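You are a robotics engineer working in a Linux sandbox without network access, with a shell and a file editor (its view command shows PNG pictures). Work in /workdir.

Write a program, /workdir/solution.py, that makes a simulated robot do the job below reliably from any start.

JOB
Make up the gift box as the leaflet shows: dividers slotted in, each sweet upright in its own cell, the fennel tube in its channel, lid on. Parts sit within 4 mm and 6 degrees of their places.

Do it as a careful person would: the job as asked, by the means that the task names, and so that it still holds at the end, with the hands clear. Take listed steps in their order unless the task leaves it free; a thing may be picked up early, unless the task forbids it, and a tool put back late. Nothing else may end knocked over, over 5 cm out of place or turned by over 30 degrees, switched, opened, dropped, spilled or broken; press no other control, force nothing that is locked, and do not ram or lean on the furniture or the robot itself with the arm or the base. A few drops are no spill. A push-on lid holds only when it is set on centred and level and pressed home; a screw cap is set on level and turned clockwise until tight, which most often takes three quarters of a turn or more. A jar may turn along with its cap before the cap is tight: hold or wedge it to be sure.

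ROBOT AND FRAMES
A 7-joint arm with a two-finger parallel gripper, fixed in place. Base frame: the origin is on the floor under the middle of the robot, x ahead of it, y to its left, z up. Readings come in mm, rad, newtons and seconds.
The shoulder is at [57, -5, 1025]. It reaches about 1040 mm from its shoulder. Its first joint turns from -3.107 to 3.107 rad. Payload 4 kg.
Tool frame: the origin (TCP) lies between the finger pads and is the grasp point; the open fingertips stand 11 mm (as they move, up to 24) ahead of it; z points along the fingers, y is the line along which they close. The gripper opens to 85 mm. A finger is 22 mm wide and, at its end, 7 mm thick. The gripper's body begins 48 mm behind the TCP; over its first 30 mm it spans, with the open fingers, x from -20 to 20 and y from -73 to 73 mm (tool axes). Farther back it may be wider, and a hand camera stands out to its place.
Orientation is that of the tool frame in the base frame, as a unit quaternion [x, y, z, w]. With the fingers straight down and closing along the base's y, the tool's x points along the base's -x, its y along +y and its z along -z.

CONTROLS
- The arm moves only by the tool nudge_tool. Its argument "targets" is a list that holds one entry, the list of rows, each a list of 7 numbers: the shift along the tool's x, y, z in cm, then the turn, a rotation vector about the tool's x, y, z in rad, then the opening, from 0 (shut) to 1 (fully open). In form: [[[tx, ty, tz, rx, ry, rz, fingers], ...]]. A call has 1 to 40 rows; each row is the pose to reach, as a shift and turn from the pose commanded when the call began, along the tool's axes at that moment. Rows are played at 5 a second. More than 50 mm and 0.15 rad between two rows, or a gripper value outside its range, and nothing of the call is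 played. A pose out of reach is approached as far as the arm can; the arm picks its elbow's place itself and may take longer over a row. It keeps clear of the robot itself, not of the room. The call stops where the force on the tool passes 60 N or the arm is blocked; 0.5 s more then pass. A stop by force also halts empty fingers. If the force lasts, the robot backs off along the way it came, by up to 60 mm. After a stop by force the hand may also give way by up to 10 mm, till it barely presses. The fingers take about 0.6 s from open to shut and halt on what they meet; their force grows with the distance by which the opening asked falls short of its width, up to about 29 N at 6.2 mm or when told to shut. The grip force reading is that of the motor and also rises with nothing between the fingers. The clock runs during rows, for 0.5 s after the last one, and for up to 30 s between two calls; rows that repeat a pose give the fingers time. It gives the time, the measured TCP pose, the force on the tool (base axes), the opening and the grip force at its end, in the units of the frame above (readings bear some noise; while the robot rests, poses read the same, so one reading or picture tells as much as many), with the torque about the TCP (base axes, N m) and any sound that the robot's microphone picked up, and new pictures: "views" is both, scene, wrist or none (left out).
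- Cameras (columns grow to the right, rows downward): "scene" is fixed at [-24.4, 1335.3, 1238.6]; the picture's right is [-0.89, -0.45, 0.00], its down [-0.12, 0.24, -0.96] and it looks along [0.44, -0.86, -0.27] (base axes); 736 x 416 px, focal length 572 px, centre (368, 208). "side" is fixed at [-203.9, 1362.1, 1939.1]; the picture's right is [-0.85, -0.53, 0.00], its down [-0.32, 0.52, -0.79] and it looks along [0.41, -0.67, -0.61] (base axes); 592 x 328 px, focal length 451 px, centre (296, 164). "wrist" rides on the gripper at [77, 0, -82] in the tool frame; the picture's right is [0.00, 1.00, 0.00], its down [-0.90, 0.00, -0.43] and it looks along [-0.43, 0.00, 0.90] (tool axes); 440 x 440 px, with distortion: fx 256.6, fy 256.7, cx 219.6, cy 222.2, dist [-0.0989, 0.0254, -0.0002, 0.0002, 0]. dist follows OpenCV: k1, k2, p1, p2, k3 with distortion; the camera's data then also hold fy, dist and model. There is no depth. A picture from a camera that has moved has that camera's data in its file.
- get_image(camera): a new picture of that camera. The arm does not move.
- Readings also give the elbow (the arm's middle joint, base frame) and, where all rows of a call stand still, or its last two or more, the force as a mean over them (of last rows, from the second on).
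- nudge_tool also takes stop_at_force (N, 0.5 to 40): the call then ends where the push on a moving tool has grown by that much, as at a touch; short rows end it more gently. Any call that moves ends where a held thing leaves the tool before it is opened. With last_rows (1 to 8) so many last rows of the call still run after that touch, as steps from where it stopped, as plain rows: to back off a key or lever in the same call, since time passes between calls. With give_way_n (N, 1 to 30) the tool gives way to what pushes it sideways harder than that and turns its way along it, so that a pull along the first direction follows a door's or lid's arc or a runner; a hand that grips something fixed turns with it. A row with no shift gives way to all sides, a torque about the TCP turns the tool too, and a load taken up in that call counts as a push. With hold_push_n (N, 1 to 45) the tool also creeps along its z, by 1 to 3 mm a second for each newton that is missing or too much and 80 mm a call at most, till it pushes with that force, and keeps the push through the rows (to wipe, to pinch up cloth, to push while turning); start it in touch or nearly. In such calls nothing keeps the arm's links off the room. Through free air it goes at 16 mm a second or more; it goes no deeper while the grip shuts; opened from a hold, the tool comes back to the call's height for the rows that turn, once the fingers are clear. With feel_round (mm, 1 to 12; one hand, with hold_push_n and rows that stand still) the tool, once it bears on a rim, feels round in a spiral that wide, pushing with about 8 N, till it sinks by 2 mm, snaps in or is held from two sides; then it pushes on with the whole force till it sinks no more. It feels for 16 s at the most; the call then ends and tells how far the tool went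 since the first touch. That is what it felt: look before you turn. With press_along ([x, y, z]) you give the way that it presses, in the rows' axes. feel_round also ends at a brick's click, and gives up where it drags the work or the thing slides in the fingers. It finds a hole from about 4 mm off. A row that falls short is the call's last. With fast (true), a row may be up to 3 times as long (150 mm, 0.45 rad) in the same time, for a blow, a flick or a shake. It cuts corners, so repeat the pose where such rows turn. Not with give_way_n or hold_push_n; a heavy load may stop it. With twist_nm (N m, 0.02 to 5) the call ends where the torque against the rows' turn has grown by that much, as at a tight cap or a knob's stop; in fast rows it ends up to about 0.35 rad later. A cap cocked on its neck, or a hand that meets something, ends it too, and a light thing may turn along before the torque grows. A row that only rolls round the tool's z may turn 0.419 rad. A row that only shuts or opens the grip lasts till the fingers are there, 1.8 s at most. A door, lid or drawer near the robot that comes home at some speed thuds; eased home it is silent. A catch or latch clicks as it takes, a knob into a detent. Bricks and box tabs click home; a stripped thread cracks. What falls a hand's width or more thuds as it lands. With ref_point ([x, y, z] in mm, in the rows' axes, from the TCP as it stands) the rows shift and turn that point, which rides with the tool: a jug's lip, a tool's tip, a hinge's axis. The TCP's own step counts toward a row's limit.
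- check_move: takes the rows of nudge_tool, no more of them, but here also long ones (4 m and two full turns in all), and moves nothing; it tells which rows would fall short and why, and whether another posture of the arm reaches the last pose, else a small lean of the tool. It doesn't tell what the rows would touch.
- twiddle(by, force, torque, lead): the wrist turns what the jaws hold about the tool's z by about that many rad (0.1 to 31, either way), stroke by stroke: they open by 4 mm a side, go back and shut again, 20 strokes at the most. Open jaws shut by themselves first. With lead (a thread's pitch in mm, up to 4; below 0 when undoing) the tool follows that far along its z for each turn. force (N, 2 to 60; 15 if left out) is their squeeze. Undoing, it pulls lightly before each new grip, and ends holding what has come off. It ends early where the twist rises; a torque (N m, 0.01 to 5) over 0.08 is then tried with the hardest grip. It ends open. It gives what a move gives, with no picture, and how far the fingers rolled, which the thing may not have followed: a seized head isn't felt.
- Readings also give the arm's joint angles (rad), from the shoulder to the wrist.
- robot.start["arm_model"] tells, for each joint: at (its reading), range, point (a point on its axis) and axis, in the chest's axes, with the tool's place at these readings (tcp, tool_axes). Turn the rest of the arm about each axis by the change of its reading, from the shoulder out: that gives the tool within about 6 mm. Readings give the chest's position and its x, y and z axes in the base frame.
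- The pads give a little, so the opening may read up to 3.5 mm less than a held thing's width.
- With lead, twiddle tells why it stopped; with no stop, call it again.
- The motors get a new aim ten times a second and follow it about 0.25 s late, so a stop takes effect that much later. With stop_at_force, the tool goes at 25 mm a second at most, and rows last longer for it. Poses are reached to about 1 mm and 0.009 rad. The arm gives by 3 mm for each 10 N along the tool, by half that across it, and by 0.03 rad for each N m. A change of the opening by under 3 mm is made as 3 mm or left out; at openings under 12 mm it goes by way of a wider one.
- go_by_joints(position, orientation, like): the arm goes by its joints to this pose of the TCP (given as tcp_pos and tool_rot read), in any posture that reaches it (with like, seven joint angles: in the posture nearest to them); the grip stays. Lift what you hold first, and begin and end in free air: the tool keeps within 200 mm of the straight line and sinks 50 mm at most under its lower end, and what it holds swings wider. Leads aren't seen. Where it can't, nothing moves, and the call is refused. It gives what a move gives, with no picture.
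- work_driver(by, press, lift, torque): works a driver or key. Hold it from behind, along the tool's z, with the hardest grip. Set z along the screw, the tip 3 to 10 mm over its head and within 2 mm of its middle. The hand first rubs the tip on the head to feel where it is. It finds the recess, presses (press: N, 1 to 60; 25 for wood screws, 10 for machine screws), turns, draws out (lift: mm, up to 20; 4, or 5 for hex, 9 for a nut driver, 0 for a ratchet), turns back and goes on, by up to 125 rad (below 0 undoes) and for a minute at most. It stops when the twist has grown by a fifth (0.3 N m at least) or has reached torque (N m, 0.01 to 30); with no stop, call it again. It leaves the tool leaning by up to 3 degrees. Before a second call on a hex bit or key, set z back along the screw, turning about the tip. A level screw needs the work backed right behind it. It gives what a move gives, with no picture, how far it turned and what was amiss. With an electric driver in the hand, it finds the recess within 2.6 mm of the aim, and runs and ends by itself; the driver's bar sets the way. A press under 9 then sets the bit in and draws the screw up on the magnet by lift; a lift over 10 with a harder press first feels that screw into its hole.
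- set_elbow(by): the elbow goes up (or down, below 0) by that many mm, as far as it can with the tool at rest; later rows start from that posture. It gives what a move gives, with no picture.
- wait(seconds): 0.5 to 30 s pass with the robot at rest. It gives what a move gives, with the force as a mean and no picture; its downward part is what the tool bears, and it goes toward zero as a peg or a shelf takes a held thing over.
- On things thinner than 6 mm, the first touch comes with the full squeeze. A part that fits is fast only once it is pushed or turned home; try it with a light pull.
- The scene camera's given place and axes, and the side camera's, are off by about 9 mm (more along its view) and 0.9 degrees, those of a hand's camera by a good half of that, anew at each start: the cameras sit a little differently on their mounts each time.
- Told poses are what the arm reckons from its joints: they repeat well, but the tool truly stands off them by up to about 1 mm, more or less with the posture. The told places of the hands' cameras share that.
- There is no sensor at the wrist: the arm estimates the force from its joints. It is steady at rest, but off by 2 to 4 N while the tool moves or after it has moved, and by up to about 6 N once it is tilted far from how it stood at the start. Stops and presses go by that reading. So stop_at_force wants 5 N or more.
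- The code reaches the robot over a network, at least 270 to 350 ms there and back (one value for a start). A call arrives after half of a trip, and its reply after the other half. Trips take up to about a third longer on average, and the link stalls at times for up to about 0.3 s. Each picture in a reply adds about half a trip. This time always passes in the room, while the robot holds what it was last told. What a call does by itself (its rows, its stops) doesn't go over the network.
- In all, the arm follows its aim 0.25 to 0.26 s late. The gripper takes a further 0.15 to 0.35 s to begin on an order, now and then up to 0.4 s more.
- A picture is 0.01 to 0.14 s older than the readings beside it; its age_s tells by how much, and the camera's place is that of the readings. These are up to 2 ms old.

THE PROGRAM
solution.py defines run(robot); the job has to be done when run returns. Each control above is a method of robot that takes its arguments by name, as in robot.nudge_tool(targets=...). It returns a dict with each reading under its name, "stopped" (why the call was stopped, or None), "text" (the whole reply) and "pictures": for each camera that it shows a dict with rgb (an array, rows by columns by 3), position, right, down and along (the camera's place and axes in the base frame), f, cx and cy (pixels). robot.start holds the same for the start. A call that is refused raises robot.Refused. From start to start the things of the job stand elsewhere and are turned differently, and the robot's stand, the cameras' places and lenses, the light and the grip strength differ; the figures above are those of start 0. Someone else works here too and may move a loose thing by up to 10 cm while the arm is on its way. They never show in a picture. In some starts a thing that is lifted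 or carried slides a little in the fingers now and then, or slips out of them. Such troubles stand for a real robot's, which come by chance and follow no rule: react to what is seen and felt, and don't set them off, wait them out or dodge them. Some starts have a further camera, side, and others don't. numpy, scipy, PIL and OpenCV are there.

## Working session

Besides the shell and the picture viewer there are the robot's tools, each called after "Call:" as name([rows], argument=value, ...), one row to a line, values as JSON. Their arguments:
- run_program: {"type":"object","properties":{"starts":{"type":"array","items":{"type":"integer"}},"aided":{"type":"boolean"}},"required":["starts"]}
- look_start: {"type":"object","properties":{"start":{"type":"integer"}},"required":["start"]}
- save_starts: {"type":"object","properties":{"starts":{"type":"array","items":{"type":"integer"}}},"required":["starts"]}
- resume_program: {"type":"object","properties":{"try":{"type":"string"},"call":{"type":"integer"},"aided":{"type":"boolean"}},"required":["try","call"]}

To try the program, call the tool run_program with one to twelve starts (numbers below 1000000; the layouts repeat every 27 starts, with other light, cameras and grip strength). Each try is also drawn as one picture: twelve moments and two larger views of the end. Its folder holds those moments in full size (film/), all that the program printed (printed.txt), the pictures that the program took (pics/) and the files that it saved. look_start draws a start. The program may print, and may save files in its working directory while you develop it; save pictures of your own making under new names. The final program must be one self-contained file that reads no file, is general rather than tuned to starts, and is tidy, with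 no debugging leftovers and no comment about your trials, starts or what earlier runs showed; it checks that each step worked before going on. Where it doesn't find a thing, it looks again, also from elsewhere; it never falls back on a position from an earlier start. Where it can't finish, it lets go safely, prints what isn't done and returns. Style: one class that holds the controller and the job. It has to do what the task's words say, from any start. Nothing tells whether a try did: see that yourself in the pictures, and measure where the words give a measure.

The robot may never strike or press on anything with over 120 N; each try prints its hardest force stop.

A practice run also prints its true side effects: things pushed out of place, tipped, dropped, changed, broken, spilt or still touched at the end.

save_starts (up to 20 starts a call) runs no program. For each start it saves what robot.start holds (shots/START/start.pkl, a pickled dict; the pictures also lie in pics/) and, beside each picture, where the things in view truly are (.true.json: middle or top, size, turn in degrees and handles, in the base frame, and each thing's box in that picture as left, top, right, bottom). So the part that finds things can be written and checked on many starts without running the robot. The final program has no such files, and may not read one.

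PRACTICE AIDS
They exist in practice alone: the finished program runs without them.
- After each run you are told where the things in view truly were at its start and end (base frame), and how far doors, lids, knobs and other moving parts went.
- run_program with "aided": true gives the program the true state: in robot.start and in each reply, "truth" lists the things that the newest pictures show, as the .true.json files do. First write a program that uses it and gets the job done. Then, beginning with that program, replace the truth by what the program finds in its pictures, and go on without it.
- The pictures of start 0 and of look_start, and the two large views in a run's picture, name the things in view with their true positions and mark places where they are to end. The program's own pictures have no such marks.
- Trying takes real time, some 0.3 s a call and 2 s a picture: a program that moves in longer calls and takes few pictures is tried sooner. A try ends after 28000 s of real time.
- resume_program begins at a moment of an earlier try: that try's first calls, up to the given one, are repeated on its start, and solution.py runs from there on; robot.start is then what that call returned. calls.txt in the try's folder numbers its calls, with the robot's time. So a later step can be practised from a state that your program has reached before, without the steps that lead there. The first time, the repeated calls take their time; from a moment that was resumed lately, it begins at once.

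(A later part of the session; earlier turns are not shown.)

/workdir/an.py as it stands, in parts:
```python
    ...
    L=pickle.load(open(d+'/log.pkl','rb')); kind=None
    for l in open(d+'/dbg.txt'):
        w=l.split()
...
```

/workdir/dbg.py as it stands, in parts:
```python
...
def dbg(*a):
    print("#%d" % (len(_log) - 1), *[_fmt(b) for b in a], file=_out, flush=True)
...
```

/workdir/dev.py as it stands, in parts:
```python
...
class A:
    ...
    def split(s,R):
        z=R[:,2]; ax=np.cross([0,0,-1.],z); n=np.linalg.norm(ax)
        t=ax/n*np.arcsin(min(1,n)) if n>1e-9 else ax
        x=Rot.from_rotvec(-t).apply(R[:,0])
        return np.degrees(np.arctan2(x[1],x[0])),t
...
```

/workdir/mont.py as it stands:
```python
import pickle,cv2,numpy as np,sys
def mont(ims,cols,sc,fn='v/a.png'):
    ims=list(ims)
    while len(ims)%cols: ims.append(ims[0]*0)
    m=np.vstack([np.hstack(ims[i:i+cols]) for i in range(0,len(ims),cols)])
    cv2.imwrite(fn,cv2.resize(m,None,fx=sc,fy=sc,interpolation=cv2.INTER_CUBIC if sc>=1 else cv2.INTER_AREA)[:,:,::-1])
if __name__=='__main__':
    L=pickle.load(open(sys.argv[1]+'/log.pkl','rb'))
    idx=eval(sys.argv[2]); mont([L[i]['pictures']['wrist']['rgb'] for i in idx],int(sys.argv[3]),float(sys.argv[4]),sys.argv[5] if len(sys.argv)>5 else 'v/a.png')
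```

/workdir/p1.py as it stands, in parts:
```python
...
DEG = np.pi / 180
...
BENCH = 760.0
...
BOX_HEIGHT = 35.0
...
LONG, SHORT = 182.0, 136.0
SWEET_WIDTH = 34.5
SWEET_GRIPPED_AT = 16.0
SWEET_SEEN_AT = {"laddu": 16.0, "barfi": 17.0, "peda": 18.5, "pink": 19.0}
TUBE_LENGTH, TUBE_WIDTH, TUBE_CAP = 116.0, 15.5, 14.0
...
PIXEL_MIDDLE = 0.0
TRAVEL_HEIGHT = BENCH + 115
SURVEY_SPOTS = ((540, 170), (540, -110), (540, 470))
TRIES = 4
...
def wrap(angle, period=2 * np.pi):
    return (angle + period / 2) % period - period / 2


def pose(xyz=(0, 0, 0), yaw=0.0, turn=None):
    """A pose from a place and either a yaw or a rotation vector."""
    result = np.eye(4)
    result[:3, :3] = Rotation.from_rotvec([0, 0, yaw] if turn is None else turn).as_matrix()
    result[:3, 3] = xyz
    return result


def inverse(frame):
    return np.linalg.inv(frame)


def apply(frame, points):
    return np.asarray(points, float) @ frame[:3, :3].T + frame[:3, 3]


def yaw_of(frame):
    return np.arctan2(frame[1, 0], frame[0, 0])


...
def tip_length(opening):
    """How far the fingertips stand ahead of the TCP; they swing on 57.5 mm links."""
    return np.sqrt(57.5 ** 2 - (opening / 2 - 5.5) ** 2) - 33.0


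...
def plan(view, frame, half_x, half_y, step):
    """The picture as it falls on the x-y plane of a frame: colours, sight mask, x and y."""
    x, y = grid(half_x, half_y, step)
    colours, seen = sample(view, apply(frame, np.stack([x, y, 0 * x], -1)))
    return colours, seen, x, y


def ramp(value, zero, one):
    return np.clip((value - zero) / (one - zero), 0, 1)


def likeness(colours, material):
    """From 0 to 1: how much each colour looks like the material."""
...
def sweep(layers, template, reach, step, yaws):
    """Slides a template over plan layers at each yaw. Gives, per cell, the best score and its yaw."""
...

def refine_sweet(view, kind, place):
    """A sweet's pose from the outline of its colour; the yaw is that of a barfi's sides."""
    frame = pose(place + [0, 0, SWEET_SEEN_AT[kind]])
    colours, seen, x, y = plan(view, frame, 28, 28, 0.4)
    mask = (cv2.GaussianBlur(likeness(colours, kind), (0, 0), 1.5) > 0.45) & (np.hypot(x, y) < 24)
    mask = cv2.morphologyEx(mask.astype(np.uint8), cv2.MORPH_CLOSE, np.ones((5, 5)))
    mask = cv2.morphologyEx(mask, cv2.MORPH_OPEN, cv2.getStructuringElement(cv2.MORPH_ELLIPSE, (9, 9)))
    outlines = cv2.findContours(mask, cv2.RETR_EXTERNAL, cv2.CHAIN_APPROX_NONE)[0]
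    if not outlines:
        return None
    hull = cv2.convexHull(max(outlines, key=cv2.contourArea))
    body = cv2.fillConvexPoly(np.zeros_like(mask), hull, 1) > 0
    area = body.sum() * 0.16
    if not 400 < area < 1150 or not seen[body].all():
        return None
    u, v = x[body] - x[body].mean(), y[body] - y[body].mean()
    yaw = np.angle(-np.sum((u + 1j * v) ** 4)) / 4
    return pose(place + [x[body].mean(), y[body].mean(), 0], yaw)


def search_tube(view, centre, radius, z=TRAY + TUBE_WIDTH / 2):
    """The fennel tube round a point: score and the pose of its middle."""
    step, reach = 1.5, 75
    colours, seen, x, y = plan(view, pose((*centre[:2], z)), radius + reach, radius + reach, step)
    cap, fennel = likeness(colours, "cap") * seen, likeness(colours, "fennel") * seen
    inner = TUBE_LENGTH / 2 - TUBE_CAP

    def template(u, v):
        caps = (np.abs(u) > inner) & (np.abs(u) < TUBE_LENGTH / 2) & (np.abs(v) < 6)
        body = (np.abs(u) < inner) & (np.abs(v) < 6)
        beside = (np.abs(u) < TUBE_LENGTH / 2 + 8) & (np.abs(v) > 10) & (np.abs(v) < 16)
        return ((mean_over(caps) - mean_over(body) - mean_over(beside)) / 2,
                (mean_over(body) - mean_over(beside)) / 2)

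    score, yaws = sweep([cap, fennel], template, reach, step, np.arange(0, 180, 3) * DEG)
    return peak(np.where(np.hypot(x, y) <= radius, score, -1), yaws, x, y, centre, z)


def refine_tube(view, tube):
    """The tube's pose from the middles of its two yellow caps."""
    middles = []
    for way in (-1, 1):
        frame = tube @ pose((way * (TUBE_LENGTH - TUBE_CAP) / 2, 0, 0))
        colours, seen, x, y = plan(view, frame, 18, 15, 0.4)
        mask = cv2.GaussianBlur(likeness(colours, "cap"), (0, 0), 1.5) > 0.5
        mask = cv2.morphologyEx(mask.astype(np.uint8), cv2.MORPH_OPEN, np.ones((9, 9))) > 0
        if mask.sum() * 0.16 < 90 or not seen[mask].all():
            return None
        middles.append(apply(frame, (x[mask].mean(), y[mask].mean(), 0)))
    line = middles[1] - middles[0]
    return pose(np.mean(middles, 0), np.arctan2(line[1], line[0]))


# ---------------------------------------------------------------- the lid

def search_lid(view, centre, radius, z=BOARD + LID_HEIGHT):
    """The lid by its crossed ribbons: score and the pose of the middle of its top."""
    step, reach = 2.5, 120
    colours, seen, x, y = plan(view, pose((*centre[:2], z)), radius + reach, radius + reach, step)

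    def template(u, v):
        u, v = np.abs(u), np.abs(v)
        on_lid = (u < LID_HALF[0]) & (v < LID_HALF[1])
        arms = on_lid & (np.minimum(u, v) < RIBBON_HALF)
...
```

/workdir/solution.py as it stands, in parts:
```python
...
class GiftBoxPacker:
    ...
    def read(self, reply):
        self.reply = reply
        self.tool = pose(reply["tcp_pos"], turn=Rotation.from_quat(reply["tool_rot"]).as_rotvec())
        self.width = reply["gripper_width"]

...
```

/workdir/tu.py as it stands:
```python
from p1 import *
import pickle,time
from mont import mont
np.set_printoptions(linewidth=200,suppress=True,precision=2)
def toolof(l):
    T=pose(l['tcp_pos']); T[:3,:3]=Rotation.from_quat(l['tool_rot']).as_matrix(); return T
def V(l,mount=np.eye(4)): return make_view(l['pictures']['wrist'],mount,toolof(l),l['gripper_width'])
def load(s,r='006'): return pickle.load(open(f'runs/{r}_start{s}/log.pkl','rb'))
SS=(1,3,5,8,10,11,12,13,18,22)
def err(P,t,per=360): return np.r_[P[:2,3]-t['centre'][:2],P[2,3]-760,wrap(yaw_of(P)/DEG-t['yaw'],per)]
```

```bash
cd /workdir && cat > ds.py <<'E'
from tu import *
import sys,glob,re
D=[]
for d in sorted(glob.glob('runs/009_start*')):
    L=pickle.load(open(d+'/log.pkl','rb')); kind=None
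    for l in open(d+'/dbg.txt'):
        w=l.replace('[',' ').replace(']',' ').split()
        if not w or w[0][0]!='#': continue
        i=int(w[0][1:])
        if w[1]=='calib': M=pose(list(map(float,w[3:6])),turn=np.array(list(map(float,w[6:9])))*DEG)
        if w[1]=='sweet': kind=w[2]; p=np.array(list(map(float,w[3:6]))); what='pick'
        elif w[1]=='tube': kind=None; continue
        elif kind and w[1]=='held' and float(w[-1])>1: what='held'; p=apply(toolof(L[i]),(0,0,tip_length(34.5)))-[0,0,16]
        elif kind and w[1]=='set': p=apply(toolof(L[i]),(0,0,tip_length(34.5))); p[2]=764; continue
        elif kind and w[1]=='placed': what='placed'
        else: continue
        c=[t for t in L[i]['truth'] if kind in t['name'] and np.linalg.norm((t['centre']-p)[:2])<9]
        if kind!='pink' and not c: continue
        l=L[i]; D.append(dict(s=d[14:],i=i,what=what,kind=kind,p=p.copy(),t=c[0] if c else None,M=M,l={k:l[k] for k in('pictures','tcp_pos','tool_rot','gripper_width')}))
pickle.dump(D,open('sweets.pkl','wb')); print(len(D))
E
python3 ds.py; cat > t.py <<'E'
from tu import *
D=pickle.load(open('sweets.pkl','rb'))
ims=[]
for what in('pick','held','placed'):
  for kind in('laddu','peda','pink','barfi'):
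    for s in('0','8','10','13','22','23'):
      E=[e for e in D if (e['what'],e['kind'],e['s'])==(what,kind,s)]
      for e in (E[0],E[-1]):
        c,seen,x,y=plan(V(e['l'],e['M']),pose(e['p']+[0,0,SWEET_SEEN_AT[kind]]),26,26,.55); ims.append(c.clip(0,255).astype(np.uint8))
mont(ims,12,1)
E
python3 t.py
```

```text
213
```

View /workdir/v/a.png

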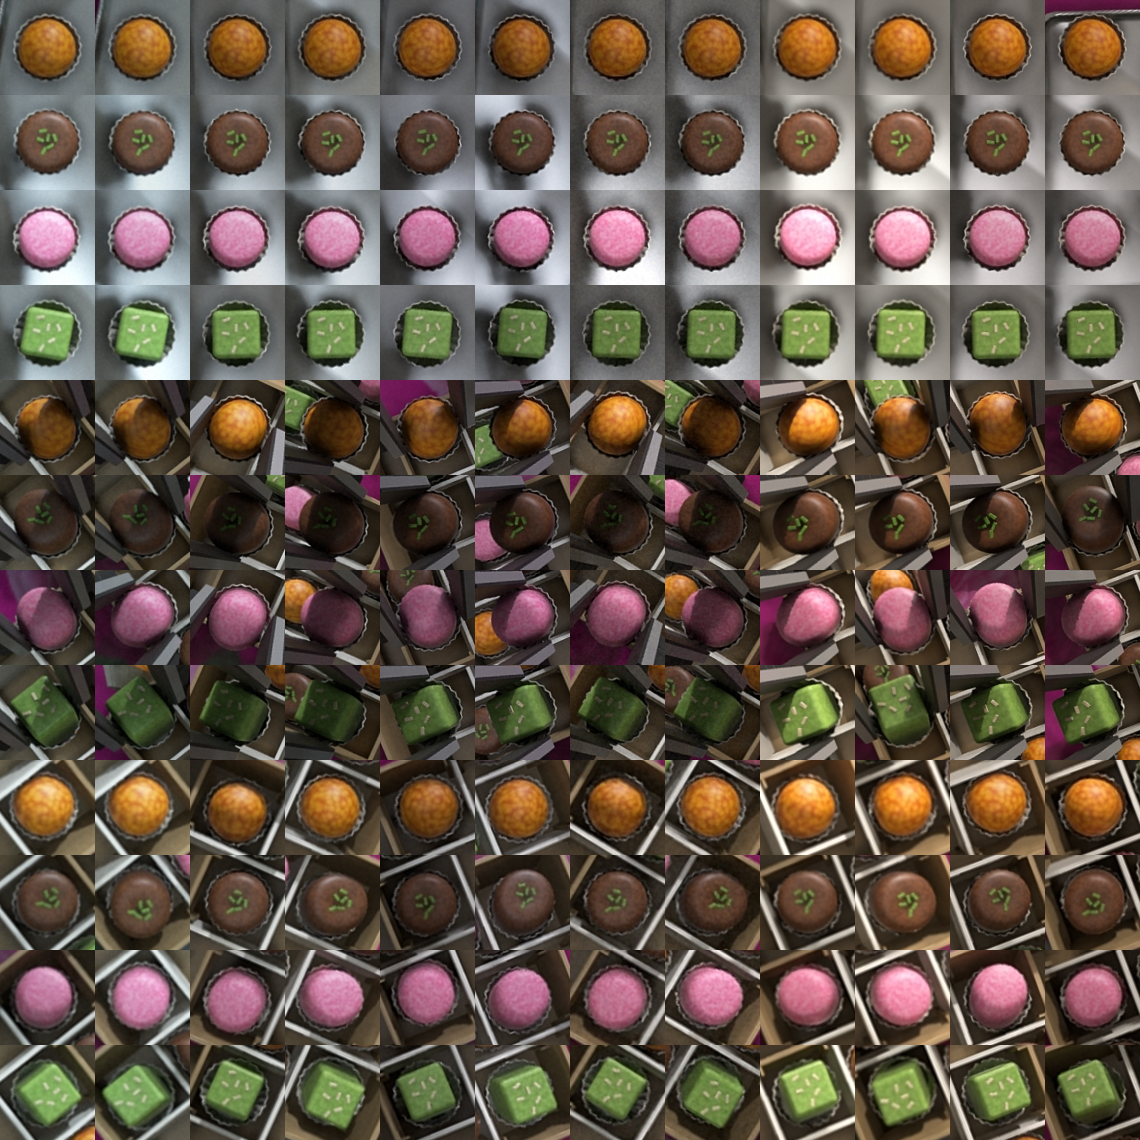

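```bash
cd /workdir && python3 - <<'E'
s=open('p1.py').read()
old=s[s.index("def refine_sweet"):s.index("def search_tube")]
new='''def refine_sweet(view, kind, place, shaded=False):
    """A sweet's pose from the outline of its own colour; the yaw is that of a barfi's sides. None if not there."""
    step = 0.4
    colours, seen, x, y = plan(view, pose(place + [0, 0, SWEET_SEEN_AT[kind]]), 28, 28, step)
    colours = cv2.GaussianBlur(colours, (0, 0), 2.0 if shaded else 1.2)
    core = (likeness(colours * (2.5 if shaded else 1), kind) > 0.5) & (np.hypot(x, y) < 13)
    if core.sum() * step ** 2 < 120:
        return None
    change = np.log(colours + 6) - np.median(np.log(colours[core] + 6), 0)
    if kind == "peda":
        mask = np.abs(change[..., 0] - 2 * change[..., 1] + change[..., 2]) < 0.16
        mask &= np.abs(change[..., 0] - change[..., 2]) < 0.35
    else:
        mask = likeness(colours * (2.5 if shaded else 1), kind) > 0.4
    if not shaded:
        mask &= change.mean(2) > -0.55
    disc = cv2.getStructuringElement(cv2.MORPH_ELLIPSE, (11, 11))
    mask = cv2.morphologyEx((mask & (np.hypot(x, y) < 24)).astype(np.uint8), cv2.MORPH_CLOSE, disc[::2, ::2])
    outlines = cv2.findContours(cv2.morphologyEx(mask, cv2.MORPH_OPEN, disc), cv2.RETR_EXTERNAL, cv2.CHAIN_APPROX_NONE)[0]
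    if not outlines:
        return None
    body = cv2.fillConvexPoly(np.zeros_like(mask), cv2.convexHull(max(outlines, key=cv2.contourArea)), 1) > 0
    refine_sweet.body = body  # DBG
    if not 450 < body.sum() * step ** 2 < 1150 or not seen[body].all():
        return None
    u, v = x[body] - x[body].mean(), y[body] - y[body].mean()
    yaw = np.angle(-np.sum((u + 1j * v) ** 4)) / 4
    return pose(place + [x[body].mean(), y[body].mean(), 0], yaw)


'''
s=s.replace(old,new)
open('p1.py','w').write(s)
E
cat > t2.py <<'E'
from tu import *
from types import SimpleNamespace
D=pickle.load(open('sweets.pkl','rb'))
for what in('pick','held','placed'):
  for kind in('laddu','peda','pink','barfi'):
    R=[];bad=0
    for e in D:
      if (e['what'],e['kind'])!=(what,kind): continue
      v=V(e['l'],e['M'])
      if what=='held': v.free[:]=1
      P=refine_sweet(v,kind,e['p'],what=='held')
      if P is None: bad+=1; continue
      t=np.r_[e['t']['centre'][:2],0] if e['t'] else e['p']
      H=pose(yaw=yaw_of(v.tool))[:3,:3]
      R.append([*(H.T@(P[:3,3]-t))[:2],wrap(yaw_of(P)/DEG-e['t']['yaw'],90) if kind=='barfi' else 0,refine_sweet.body.sum()*.016,*(H.T@(t-v.camera[:3,3]))[:2]/(v.camera[2,3]-782)])
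    R=np.array(R); A=R[:,4:].ravel(); k=A@(R[:,:2]).ravel()/(A@A)
    print(what,kind,len(R),bad,R[:,:4].mean(0),R[:,:4].std(0),np.abs(R[:,:3]).max(0),'dz %.1f'%k if what!='pick' else '')
M=pickle.load(open('mounts.pkl','rb'))
for s in (1,13,22):
    L=load(s); c=L[1]['truth'][11]['centre']; y0=L[1]['truth'][11]['yaw']+90; o=[]
    for z in range(764,786,2):
        P=[]
        for i in (0,1,13):
            col,seen,x,y=plan(V(L[i],M[s]),pose((*c[:2],z),y0*DEG)@pose((50,110,0)),50,25,.5); P.append(np.abs(np.gradient(np.log(col[...,1]+10).mean(1))))
        o.append(np.corrcoef(P)[0,1]+np.corrcoef(P)[1,2])
    print(s,np.array(o))
E
python3 t2.py
```

```text
pick laddu 18 0 [ 0.84  0.44  0.   78.97] [0.8  0.55 0.   1.53] [2.57 1.25 0.  ] 
pick peda 18 0 [ 1.56 -0.52  0.   86.88] [0.75 0.63 0.   1.65] [3.42 1.69 0.  ] 
pick pink 19 0 [ 1.06 -0.38  0.   71.01] [0.3  0.32 0.   3.75] [1.54 0.96 0.  ] 
pick barfi 18 0 [ 1.15 -0.03 -0.06 69.51] [0.79 0.53 0.47 0.81] [2.79 0.94 1.06] 
held laddu 16 0 [ 1.25 -0.13  0.   78.69] [0.74 0.81 0.   3.62] [2.59 1.38 0.  ] dz -3.6
held peda 10 8 [  0.2   -0.61   0.   105.89] [1.53 1.07 0.   4.95] [2.76 3.27 0.  ] dz -0.5
held pink 16 2 [-0.38 -0.52  0.   91.18] [ 1.76  0.96  0.   13.59] [5.81 1.92 0.  ] dz 1.1
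held barfi 18 0 [-0.1  -0.36 -0.38 97.57] [0.97 0.66 2.36 4.44] [1.89 1.2  4.72] dz 0.3
placed laddu 16 0 [ 0.7  -0.08  0.   78.1 ] [0.91 0.65 0.   3.15] [2.52 1.07 0.  ] dz 0.1
placed peda 18 0 [ 1.74 -0.59  0.   99.48] [1.24 1.03 0.   8.3 ] [4.09 3.5  0.  ] dz 3.2
placed pink 18 0 [ 1.02 -0.48  0.   75.14] [1.1  1.27 0.   3.87] [3.14 2.81 0.  ] dz 2.4
placed barfi 18 0 [ 1.5   0.    0.61 73.69] [1.39 1.43 0.77 5.08] [3.53 2.98 1.77] dz 7.2
1 [ 0.61  1.08  1.37  1.49  0.73  0.15 -0.29 -0.32 -0.29 -0.43 -0.48]
13 [ 0.89  0.93  1.1   1.35  0.78  0.12 -0.06 -0.22 -0.4  -0.45 -0.42]
22 [ 0.75  0.72  0.83  1.27  1.    0.18 -0.03 -0.2  -0.37 -0.41 -0.31]
```

```bash
cd /workdir && sed -i 's/cv2.MORPH_CLOSE, disc\[::2, ::2\])/cv2.MORPH_CLOSE, np.ones((5, 5)))/' p1.py && sed -i '/^M=pickle/,$d' t2.py && python3 t2.py; cat > t.py <<'E'
from tu import *
D=pickle.load(open('sweets.pkl','rb'))
ims=[]
for what in('pick','held','placed'):
    rows=[[],[],[]]
    for s in('0','8','10','13','22','23'):
      E=[e for e in D if (e['what'],e['kind'],e['s'])==(what,'peda',s)]
      for e in (E[0],E[-1]):
        c,seen,x,y=plan(V(e['l'],e['M']),pose(e['p']+[0,0,18.5]),26,26,.55); c=cv2.GaussianBlur(c,(0,0),1.)
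        g=lambda m:np.repeat((np.clip(m,0,1)*255).astype(np.uint8)[...,None],3,2)
        lg=np.log(c+6); rows[0].append(g(likeness(c*2.5,'peda'))); rows[1].append(g((lg[...,0]-lg[...,1])/.5)); rows[2].append(g(.5+(lg[...,0]-2*lg[...,1]+lg[...,2])/.5))
    ims+=sum(rows,[])
mont(ims,12,1)
E
python3 t.py
```

```text
pick laddu 18 0 [ 0.52 -0.03  0.   79.04] [0.8  0.53 0.   1.43] [2.27 1.06 0.  ] 
pick peda 18 0 [ 1.21 -0.84  0.   87.61] [0.77 0.54 0.   2.18] [3.1 1.9 0. ] 
pick pink 19 0 [ 0.74 -1.03  0.   72.25] [0.34 0.35 0.   4.21] [1.34 1.93 0.  ] 
pick barfi 18 0 [ 0.82 -0.51 -0.07 69.57] [0.8  0.52 0.44 0.8 ] [2.44 1.19 1.09] 
held laddu 16 0 [ 0.93 -0.4   0.   78.72] [0.75 0.77 0.   3.65] [2.25 1.5  0.  ] dz -2.7
held peda 9 9 [ -0.07  -0.82   0.   105.81] [1.6 0.6 0.  4.4] [2.74 1.86 0.  ] dz 0.3
held pink 16 2 [-0.68 -0.73  0.   91.33] [ 1.86  0.91  0.   13.62] [6.32 2.42 0.  ] dz 2.0
held barfi 18 0 [-0.52 -0.69 -0.21 98.46] [0.93 0.79 2.47 4.31] [2.06 1.65 4.74] dz 1.6
placed laddu 16 0 [ 0.34 -0.43  0.   78.3 ] [0.83 0.67 0.   3.13] [2.01 1.44 0.  ] dz -0.5
placed peda 16 2 [ 1.18 -0.66  0.   99.87] [1.21 1.04 0.   6.2 ] [3.65 3.3  0.  ] dz 2.5
placed pink 18 0 [ 0.63 -0.78  0.   75.17] [1.19 1.4  0.   3.88] [2.9  3.28 0.  ] dz 2.0
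placed barfi 18 0 [ 1.1  -0.31  0.71 73.83] [1.41 1.48 0.79 5.01] [3.26 3.5  1.99] dz 6.7
```

View /workdir/v/a.png

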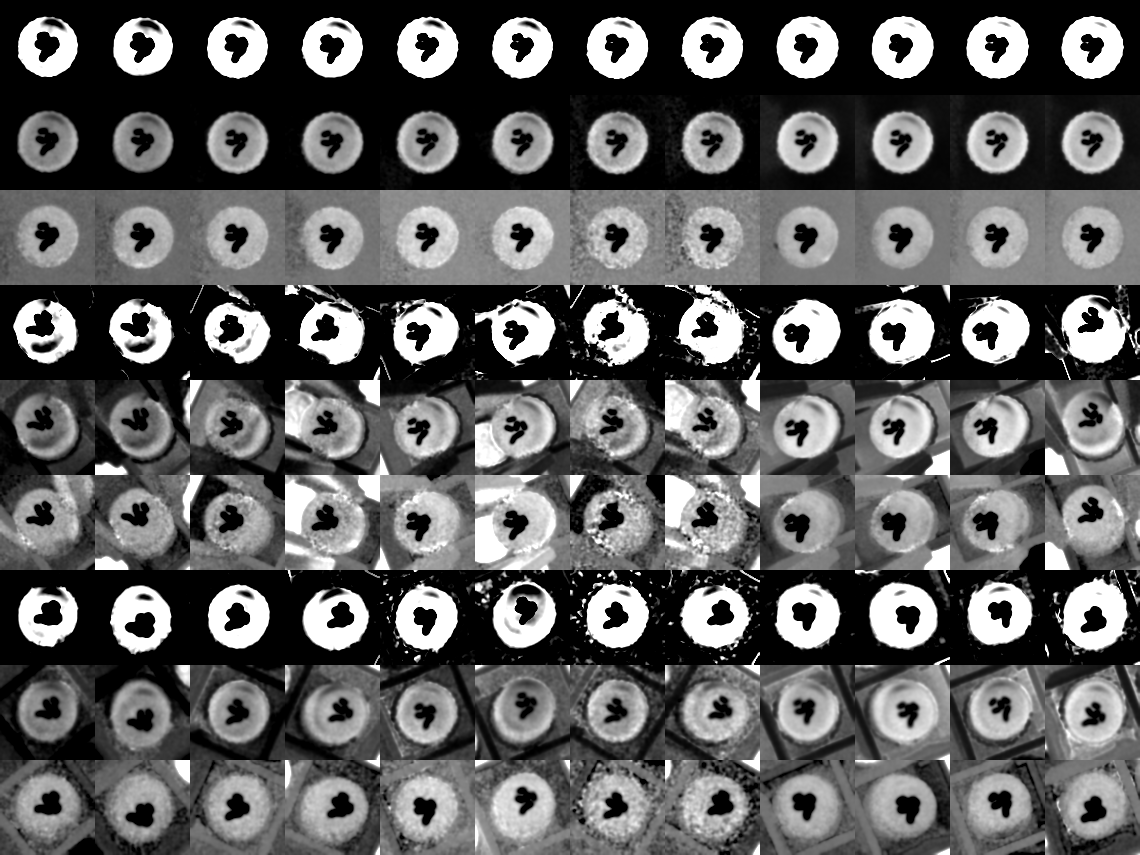

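```bash
cd /workdir && python3 - <<'E'
s=open('p1.py').read()
old=s[s.index("def refine_sweet"):s.index("def search_tube")]
new='''def refine_sweet(view, kind, place, shaded=False):
    """A sweet's pose from the outline of its colour; the yaw is that of a barfi's sides. None if it isn't there."""
    step = 0.4
    colours, seen, x, y = plan(view, pose(place + [0, 0, SWEET_SEEN_AT[kind]]), 30, 30, step)
    colours = cv2.GaussianBlur(colours, (0, 0), 1.5)
    like = likeness(colours * (2.5 if shaded else 1), kind) * seen
    core = (like > 0.5) & (np.hypot(x, y) < 13)
    if core.sum() * step ** 2 < 100:
        return None
    if not shaded:
        brightness = colours.sum(2)
        like *= ramp(brightness / np.median(brightness[core]), 0.45, 0.65)

    def template(u, v):
        r = np.hypot(u, v)
        return [(np.clip((15.8 - r) / 3, -1, 1) * (r > 10) * (r < 21)).astype(np.float32)]

    score, _ = sweep([like], template, 21, step, [0.0])
    at = np.unravel_index(np.argmax(np.where(np.hypot(x, y) < 9, score, -np.inf)), score.shape)
    offsets = (x - x[at]) + 1j * (y - y[at])
    r = np.abs(offsets)
    refine_sweet.body = like[(r > 9) & (r < 12.5)].mean() - like[(r > 19) & (r < 22)].mean()  # DBG
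    if like[(r > 9) & (r < 12.5)].mean() - like[(r > 19) & (r < 22)].mean() < 0.55:
        return None
    yaw = np.angle(-np.sum((like * offsets ** 4)[r < 19])) / 4
    return pose(place + [x[at], y[at], 0], yaw)


'''
s=s.replace(old,new)
s=s.replace('"barfi": 17.0, "peda": 18.5, "pink": 19.0','"barfi": 23.0, "peda": 21.0, "pink": 21.0').replace("SWEET_GRIPPED_AT = 16.0","SWEET_GRIPPED_AT = 12.5")
open('p1.py','w').write(s)
E
sed -i 's/refine_sweet.body.sum()\*.016/refine_sweet.body/; s/np.abs(R\[:,:3\]).max(0),/np.abs(R[:,:3]).max(0),R[:,3].min().round(2),/' t2.py; python3 t2.py
```

```text
pick laddu 18 0 [ 0.92 -0.47  0.    0.96] [0.76 0.58 0.   0.01] [2.41 1.48 0.  ] 0.94 
pick peda 18 0 [ 1.08 -0.76  0.    0.96] [0.74 0.59 0.   0.03] [2.82 1.8  0.  ] 0.87 
pick pink 19 0 [ 0.58 -0.91  0.    0.97] [0.22 0.37 0.   0.06] [1.22 2.22 0.  ] 0.81 
pick barfi 18 0 [ 0.77 -0.48 -0.26  0.98] [0.79 0.49 0.48 0.  ] [2.39 1.18 1.37] 0.98 
held laddu 16 0 [ 1.19 -0.66  0.    0.9 ] [0.84 0.8  0.   0.05] [3.28 1.63 0.  ] 0.77 dz -3.5
held peda 18 0 [ 0.9  -0.2   0.    0.83] [0.75 0.52 0.   0.05] [2.33 0.98 0.  ] 0.74 dz -2.6
held pink 18 0 [ 0.92 -0.51  0.    0.89] [1.43 0.82 0.   0.1 ] [3.27 2.33 0.  ] 0.63 dz -2.7
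held barfi 18 0 [ 2.43 -0.46  0.49  0.96] [0.94 0.56 3.97 0.02] [4.28 1.14 7.44] 0.91 dz -7.0
placed laddu 16 0 [ 0.45 -1.05  0.    0.89] [0.85 0.59 0.   0.04] [1.95 2.32 0.  ] 0.81 dz -0.1
placed peda 18 0 [ 0.77 -0.86  0.    0.94] [0.96 0.84 0.   0.05] [2.56 2.39 0.  ] 0.75 dz 1.0
placed pink 18 0 [ 0.31 -0.93  0.    1.  ] [1.25 1.3  0.   0.01] [2.25 2.85 0.  ] 0.97 dz -0.2
placed barfi 18 0 [ 0.59 -0.66  0.47  0.98] [0.66 0.69 0.5  0.01] [1.66 1.66 1.34] 0.96 dz 0.8
```

```bash
cd /workdir && python3 - <<'E'
s=open('p1.py').read()
s=s.replace('"laddu": 16.0, "barfi": 23.0, "peda": 21.0, "pink": 21.0','"laddu": 14.5, "barfi": 17.0, "peda": 19.0, "pink": 19.0')
s=s.replace('''    colours, seen, x, y = plan(view, pose(place + [0, 0, SWEET_SEEN_AT[kind]]), 30, 30, step)
    colours = cv2.GaussianBlur(colours, (0, 0), 1.5)
    like = likeness(colours * (2.5 if shaded else 1), kind) * seen
''','''    top_only = kind == "barfi" and not shaded
    colours, seen, x, y = plan(view, pose(place + [0, 0, SWEET_SEEN_AT[kind] + 6 * top_only]), 30, 30, step)
    colours = cv2.GaussianBlur(colours, (0, 0), 1.5)
    like = likeness(colours * (2.5 if shaded else 1.5), kind) * seen
''').replace("    if not shaded:\n        brightness","    if top_only:\n        brightness")
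open('p1.py','w').write(s)
E
python3 t2.py
```

```text
pick laddu 18 0 [ 0.55 -0.33  0.    0.96] [0.83 0.59 0.   0.02] [2.41 1.43 0.  ] 0.92 
pick peda 18 0 [0.43 0.12 0.   0.99] [0.74 0.56 0.   0.02] [2.2  1.13 0.  ] 0.93 
pick pink 19 0 [ 0.1  -0.32  0.    0.97] [0.3  0.47 0.   0.06] [1.15 1.82 0.  ] 0.78 
pick barfi 18 0 [ 0.77 -0.48 -0.26  0.98] [0.79 0.49 0.48 0.  ] [2.39 1.18 1.38] 0.98 
held laddu 16 0 [ 0.5  -0.71  0.    0.9 ] [0.83 0.8  0.   0.05] [2.39 1.91 0.  ] 0.76 dz -1.4
held peda 18 0 [-0.06 -0.17  0.    0.82] [0.8  0.49 0.   0.06] [1.44 0.91 0.  ] 0.71 dz 0.3
held pink 18 0 [ 0.1  -0.59  0.    0.89] [1.36 0.88 0.   0.1 ] [3.13 2.26 0.  ] 0.63 dz -0.3
held barfi 18 0 [-0.1  -0.44 -0.81  0.93] [0.9  0.68 4.71 0.02] [1.77 1.58 7.87] 0.87 dz 0.3
placed laddu 16 0 [ 0.52 -1.03  0.    0.88] [0.83 0.56 0.   0.05] [2.48 2.12 0.  ] 0.78 dz 0.8
placed peda 18 0 [ 0.81 -0.32  0.    0.92] [1.13 0.87 0.   0.05] [3.47 1.99 0.  ] 0.76 dz 2.5
placed pink 18 0 [ 0.17 -0.38  0.    1.  ] [1.18 1.46 0.   0.01] [1.88 2.71 0.  ] 0.97 dz -0.6
placed barfi 18 0 [ 0.59 -0.66  0.47  0.98] [0.66 0.69 0.51 0.01] [1.66 1.66 1.34] 0.96 dz 0.8
```

```bash
cd /workdir && for d in runs/009_start*; do awk '/ tube \[/{f=1} /find the lid/{f=0} f' $d/dbg.txt | grep -e held -e placed -e ' tube ' | cut -c1-70 | tr '\n' ' '; echo; done; cat > t.py <<'E'
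from tu import *
import glob
ims=[];ims2=[]
for d in sorted(glob.glob('runs/009_start*')):
    L=pickle.load(open(d+'/log.pkl','rb')); f=0
    for l in open(d+'/dbg.txt'):
        w=l.split(); i=int(w[0][1:])
        if w[1]=='tube': f=1
        if f and w[1]=='held': ims.append(L[i]['pictures']['wrist']['rgb'][60:420,130:310])
        if f and w[1]=='placed': ims2.append(L[i]['pictures']['wrist']['rgb'][0:360,130:310]); break
mont(ims+ims2,6,1)
E
python3 t.py
```

```text
#250 tube [747.07 -83.71 771.75] 100.52 [-0.  0.  0.] #255   held [-4.98  1.41  0.  ] 15.50 17.70 #259   placed None 
#232 tube [ 649.73 -180.17  771.75] 94.90 [-0.  0.  0.] #237   held [-3.37 -0.27  0.  ] 15.60 4.10 #241   placed [ 2.35 69.85 11.75] 
#237 tube [647.3  -66.47 771.75] 91.77 [-0.  0.  0.] #242   held [-4.91 -1.01  0.  ] 15.60 16.70 #246   placed None 
#247 tube [799.   -59.22 771.75] 91.76 [ 0.25 -8.    0.  ] #252   held [-5.35 -0.69  0.  ] 16.00 17.10 #256   placed None 
#235 tube [747.92 -17.71 771.75] 88.53 [0. 0. 0.] #240   held [-7.28  0.21  0.  ] 15.70 20.60 #244   placed [ 0.69 70.77 11.75] 
#241 tube [ 792.9  -127.52  771.75] 88.34 [-0.23 -8.   -0.  ] #246   held [-4.97  0.71 -0.  ] 15.50 20.60 #250   placed [-0.42 69.43 11.75] 
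```

View /workdir/v/a.png

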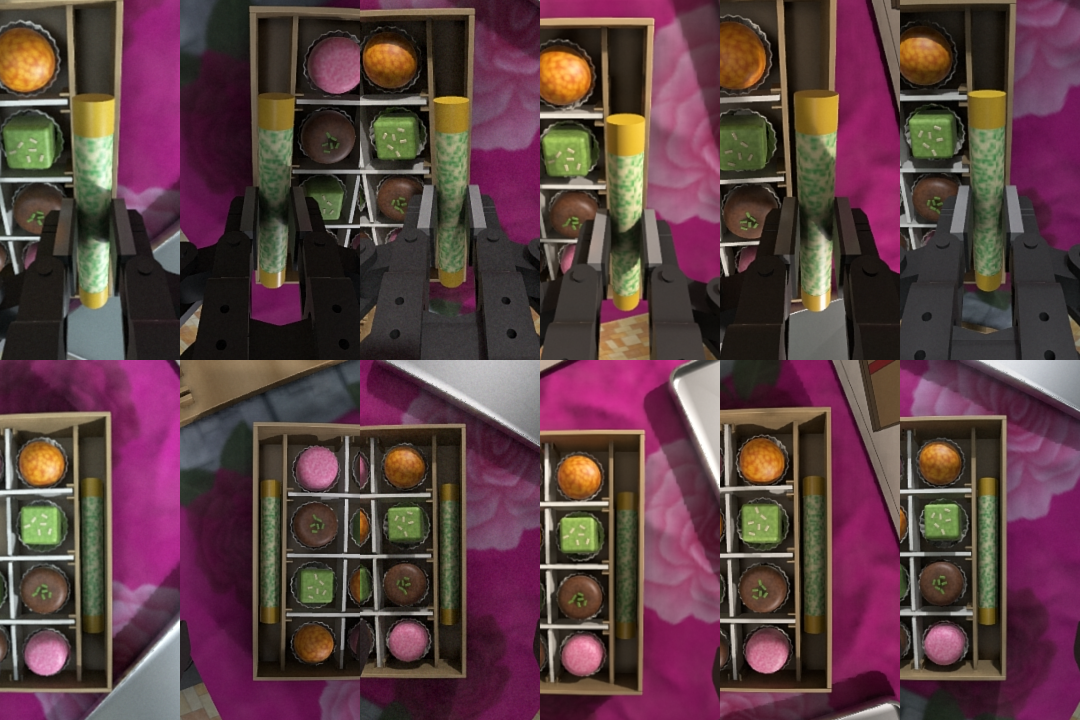

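```bash
cd /workdir && python3 - <<'E'
s=open('p1.py').read()
old=s[s.index("def refine_tube"):s.index("# ---------------------------------------------------------------- the lid")]
new='''def refine_tube(view, tube):
    """The tube's pose from its yellow caps: across from their middles, along from where they meet the fennel."""
    step, joint = 0.4, TUBE_LENGTH / 2 - TUBE_CAP
    for _ in range(2):
        marks = []
        for way in (-1, 1):
            frame = tube @ pose((way * joint, 0, TUBE_WIDTH / 2))
            colours, seen, x, _ = plan(view, frame, 16, 2.5, step)
            yellow = np.log((colours[..., 0].mean(0) + 6) / (colours[..., 2].mean(0) + 6))
            rise = way * gaussian_filter1d(yellow, 0.8 / step, order=1) / step
            at = np.argmax(np.where((np.abs(x[0]) < 12) & seen.all(0), rise, 0))
            frame = tube @ pose((way * (joint + TUBE_CAP / 2) + x[0, at], 0, 0))
            colours, seen, _, y = plan(view, frame, 10, 14, step)
            cap = likeness(2 * cv2.GaussianBlur(colours, (0, 0), 1.5), "cap") * seen
            cap = cap[:, cap.sum(0) > 0.7 * cap.sum(0).max()].mean(1) if cap.any() else cap[:, 0]
            if rise[at] < 0.12 or cap.sum() * step < 7:
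                return None
            marks.append(apply(frame, (0, np.average(y[:, 0], weights=cap), 0)))
        line = marks[1] - marks[0]
        tube = pose(np.mean(marks, 0), np.arctan2(line[1], line[0]))
    refine_tube.length = np.linalg.norm(line)  # DBG
    return tube if abs(np.linalg.norm(line) - TUBE_LENGTH + TUBE_CAP) < 8 else None


'''
s=s.replace(old,new)
s=s.replace("TRAVEL_HEIGHT = BENCH + 115\n","TRAVEL_HEIGHT = BENCH + 110\nCARRY_HEIGHT = BENCH + BOX_HEIGHT + 10\n")
s=s.replace("SWEET_WIDTH = 34.5","SWEET_WIDTH = 35.0")
open('p1.py','w').write(s)
E
cat > t.py <<'E'
from tu import *
import glob
for d in sorted(glob.glob('runs/009_start*')):
    L=pickle.load(open(d+'/log.pkl','rb')); f=0; o=[]
    for l in open(d+'/dbg.txt'):
        w=l.replace('[',' ').replace(']',' ').split(); i=int(w[0][1:])
        if w[1]=='calib': M=pose(list(map(float,w[3:6])),turn=np.array(list(map(float,w[6:9])))*DEG)
        if w[1]=='track': B=pose((float(w[2]),float(w[3]),760),float(w[5])*DEG)
        P=None
        if w[1]=='tube': f=1; P=pose(list(map(float,w[2:5])),float(w[5])*DEG); v=V(L[i],M)
        if f and w[1]=='held': v=V(L[i],M); v.free[:]=1; P=pose(apply(v.tool,(0,0,tip_length(15.5)-4)),yaw_of(v.tool))
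        if f and w[1]=='placed': v=V(L[i],M); P=B@pose((0,70.5,11.75)); f=0
        if P is not None:
            Q=refine_tube(v,P); o.append('None' if Q is None else '%s %.1f %.1f'%((inverse(P)@Q)[:2,3].round(1),yaw_of(inverse(P)@Q)/DEG,refine_tube.length))
    print(' | '.join(o))
E
python3 t.py
```

```text
[ 0.  -0.1] -0.0 100.4 | [0.2 1.3] -1.0 100.4 | [-0.4  0.3] 0.6 100.4
[ 0.  -0.1] -0.0 100.4 | [ 1.2 -1. ] -0.8 100.4 | [ 2.4 -1.2] 0.3 100.4
[-0.  -0.1] 0.0 100.4 | [-0.6 -0.8] -0.1 101.2 | [-0.  -0.4] -0.9 100.4
[-0.  -0.1] 0.0 100.4 | [-0.6 -0.5] 0.2 101.2 | [-0.  -0.4] -0.4 100.4
[ 0.2 -0.1] -0.0 100.4 | [-1.6 -0.3] -0.7 100.4 | [0.8 1.7] -0.0 100.4
[ 0.4 -0.2] -0.2 100.4 | [-0.4  0.8] -0.1 100.8 | [-0.4 -1.5] -0.3 100.4
```

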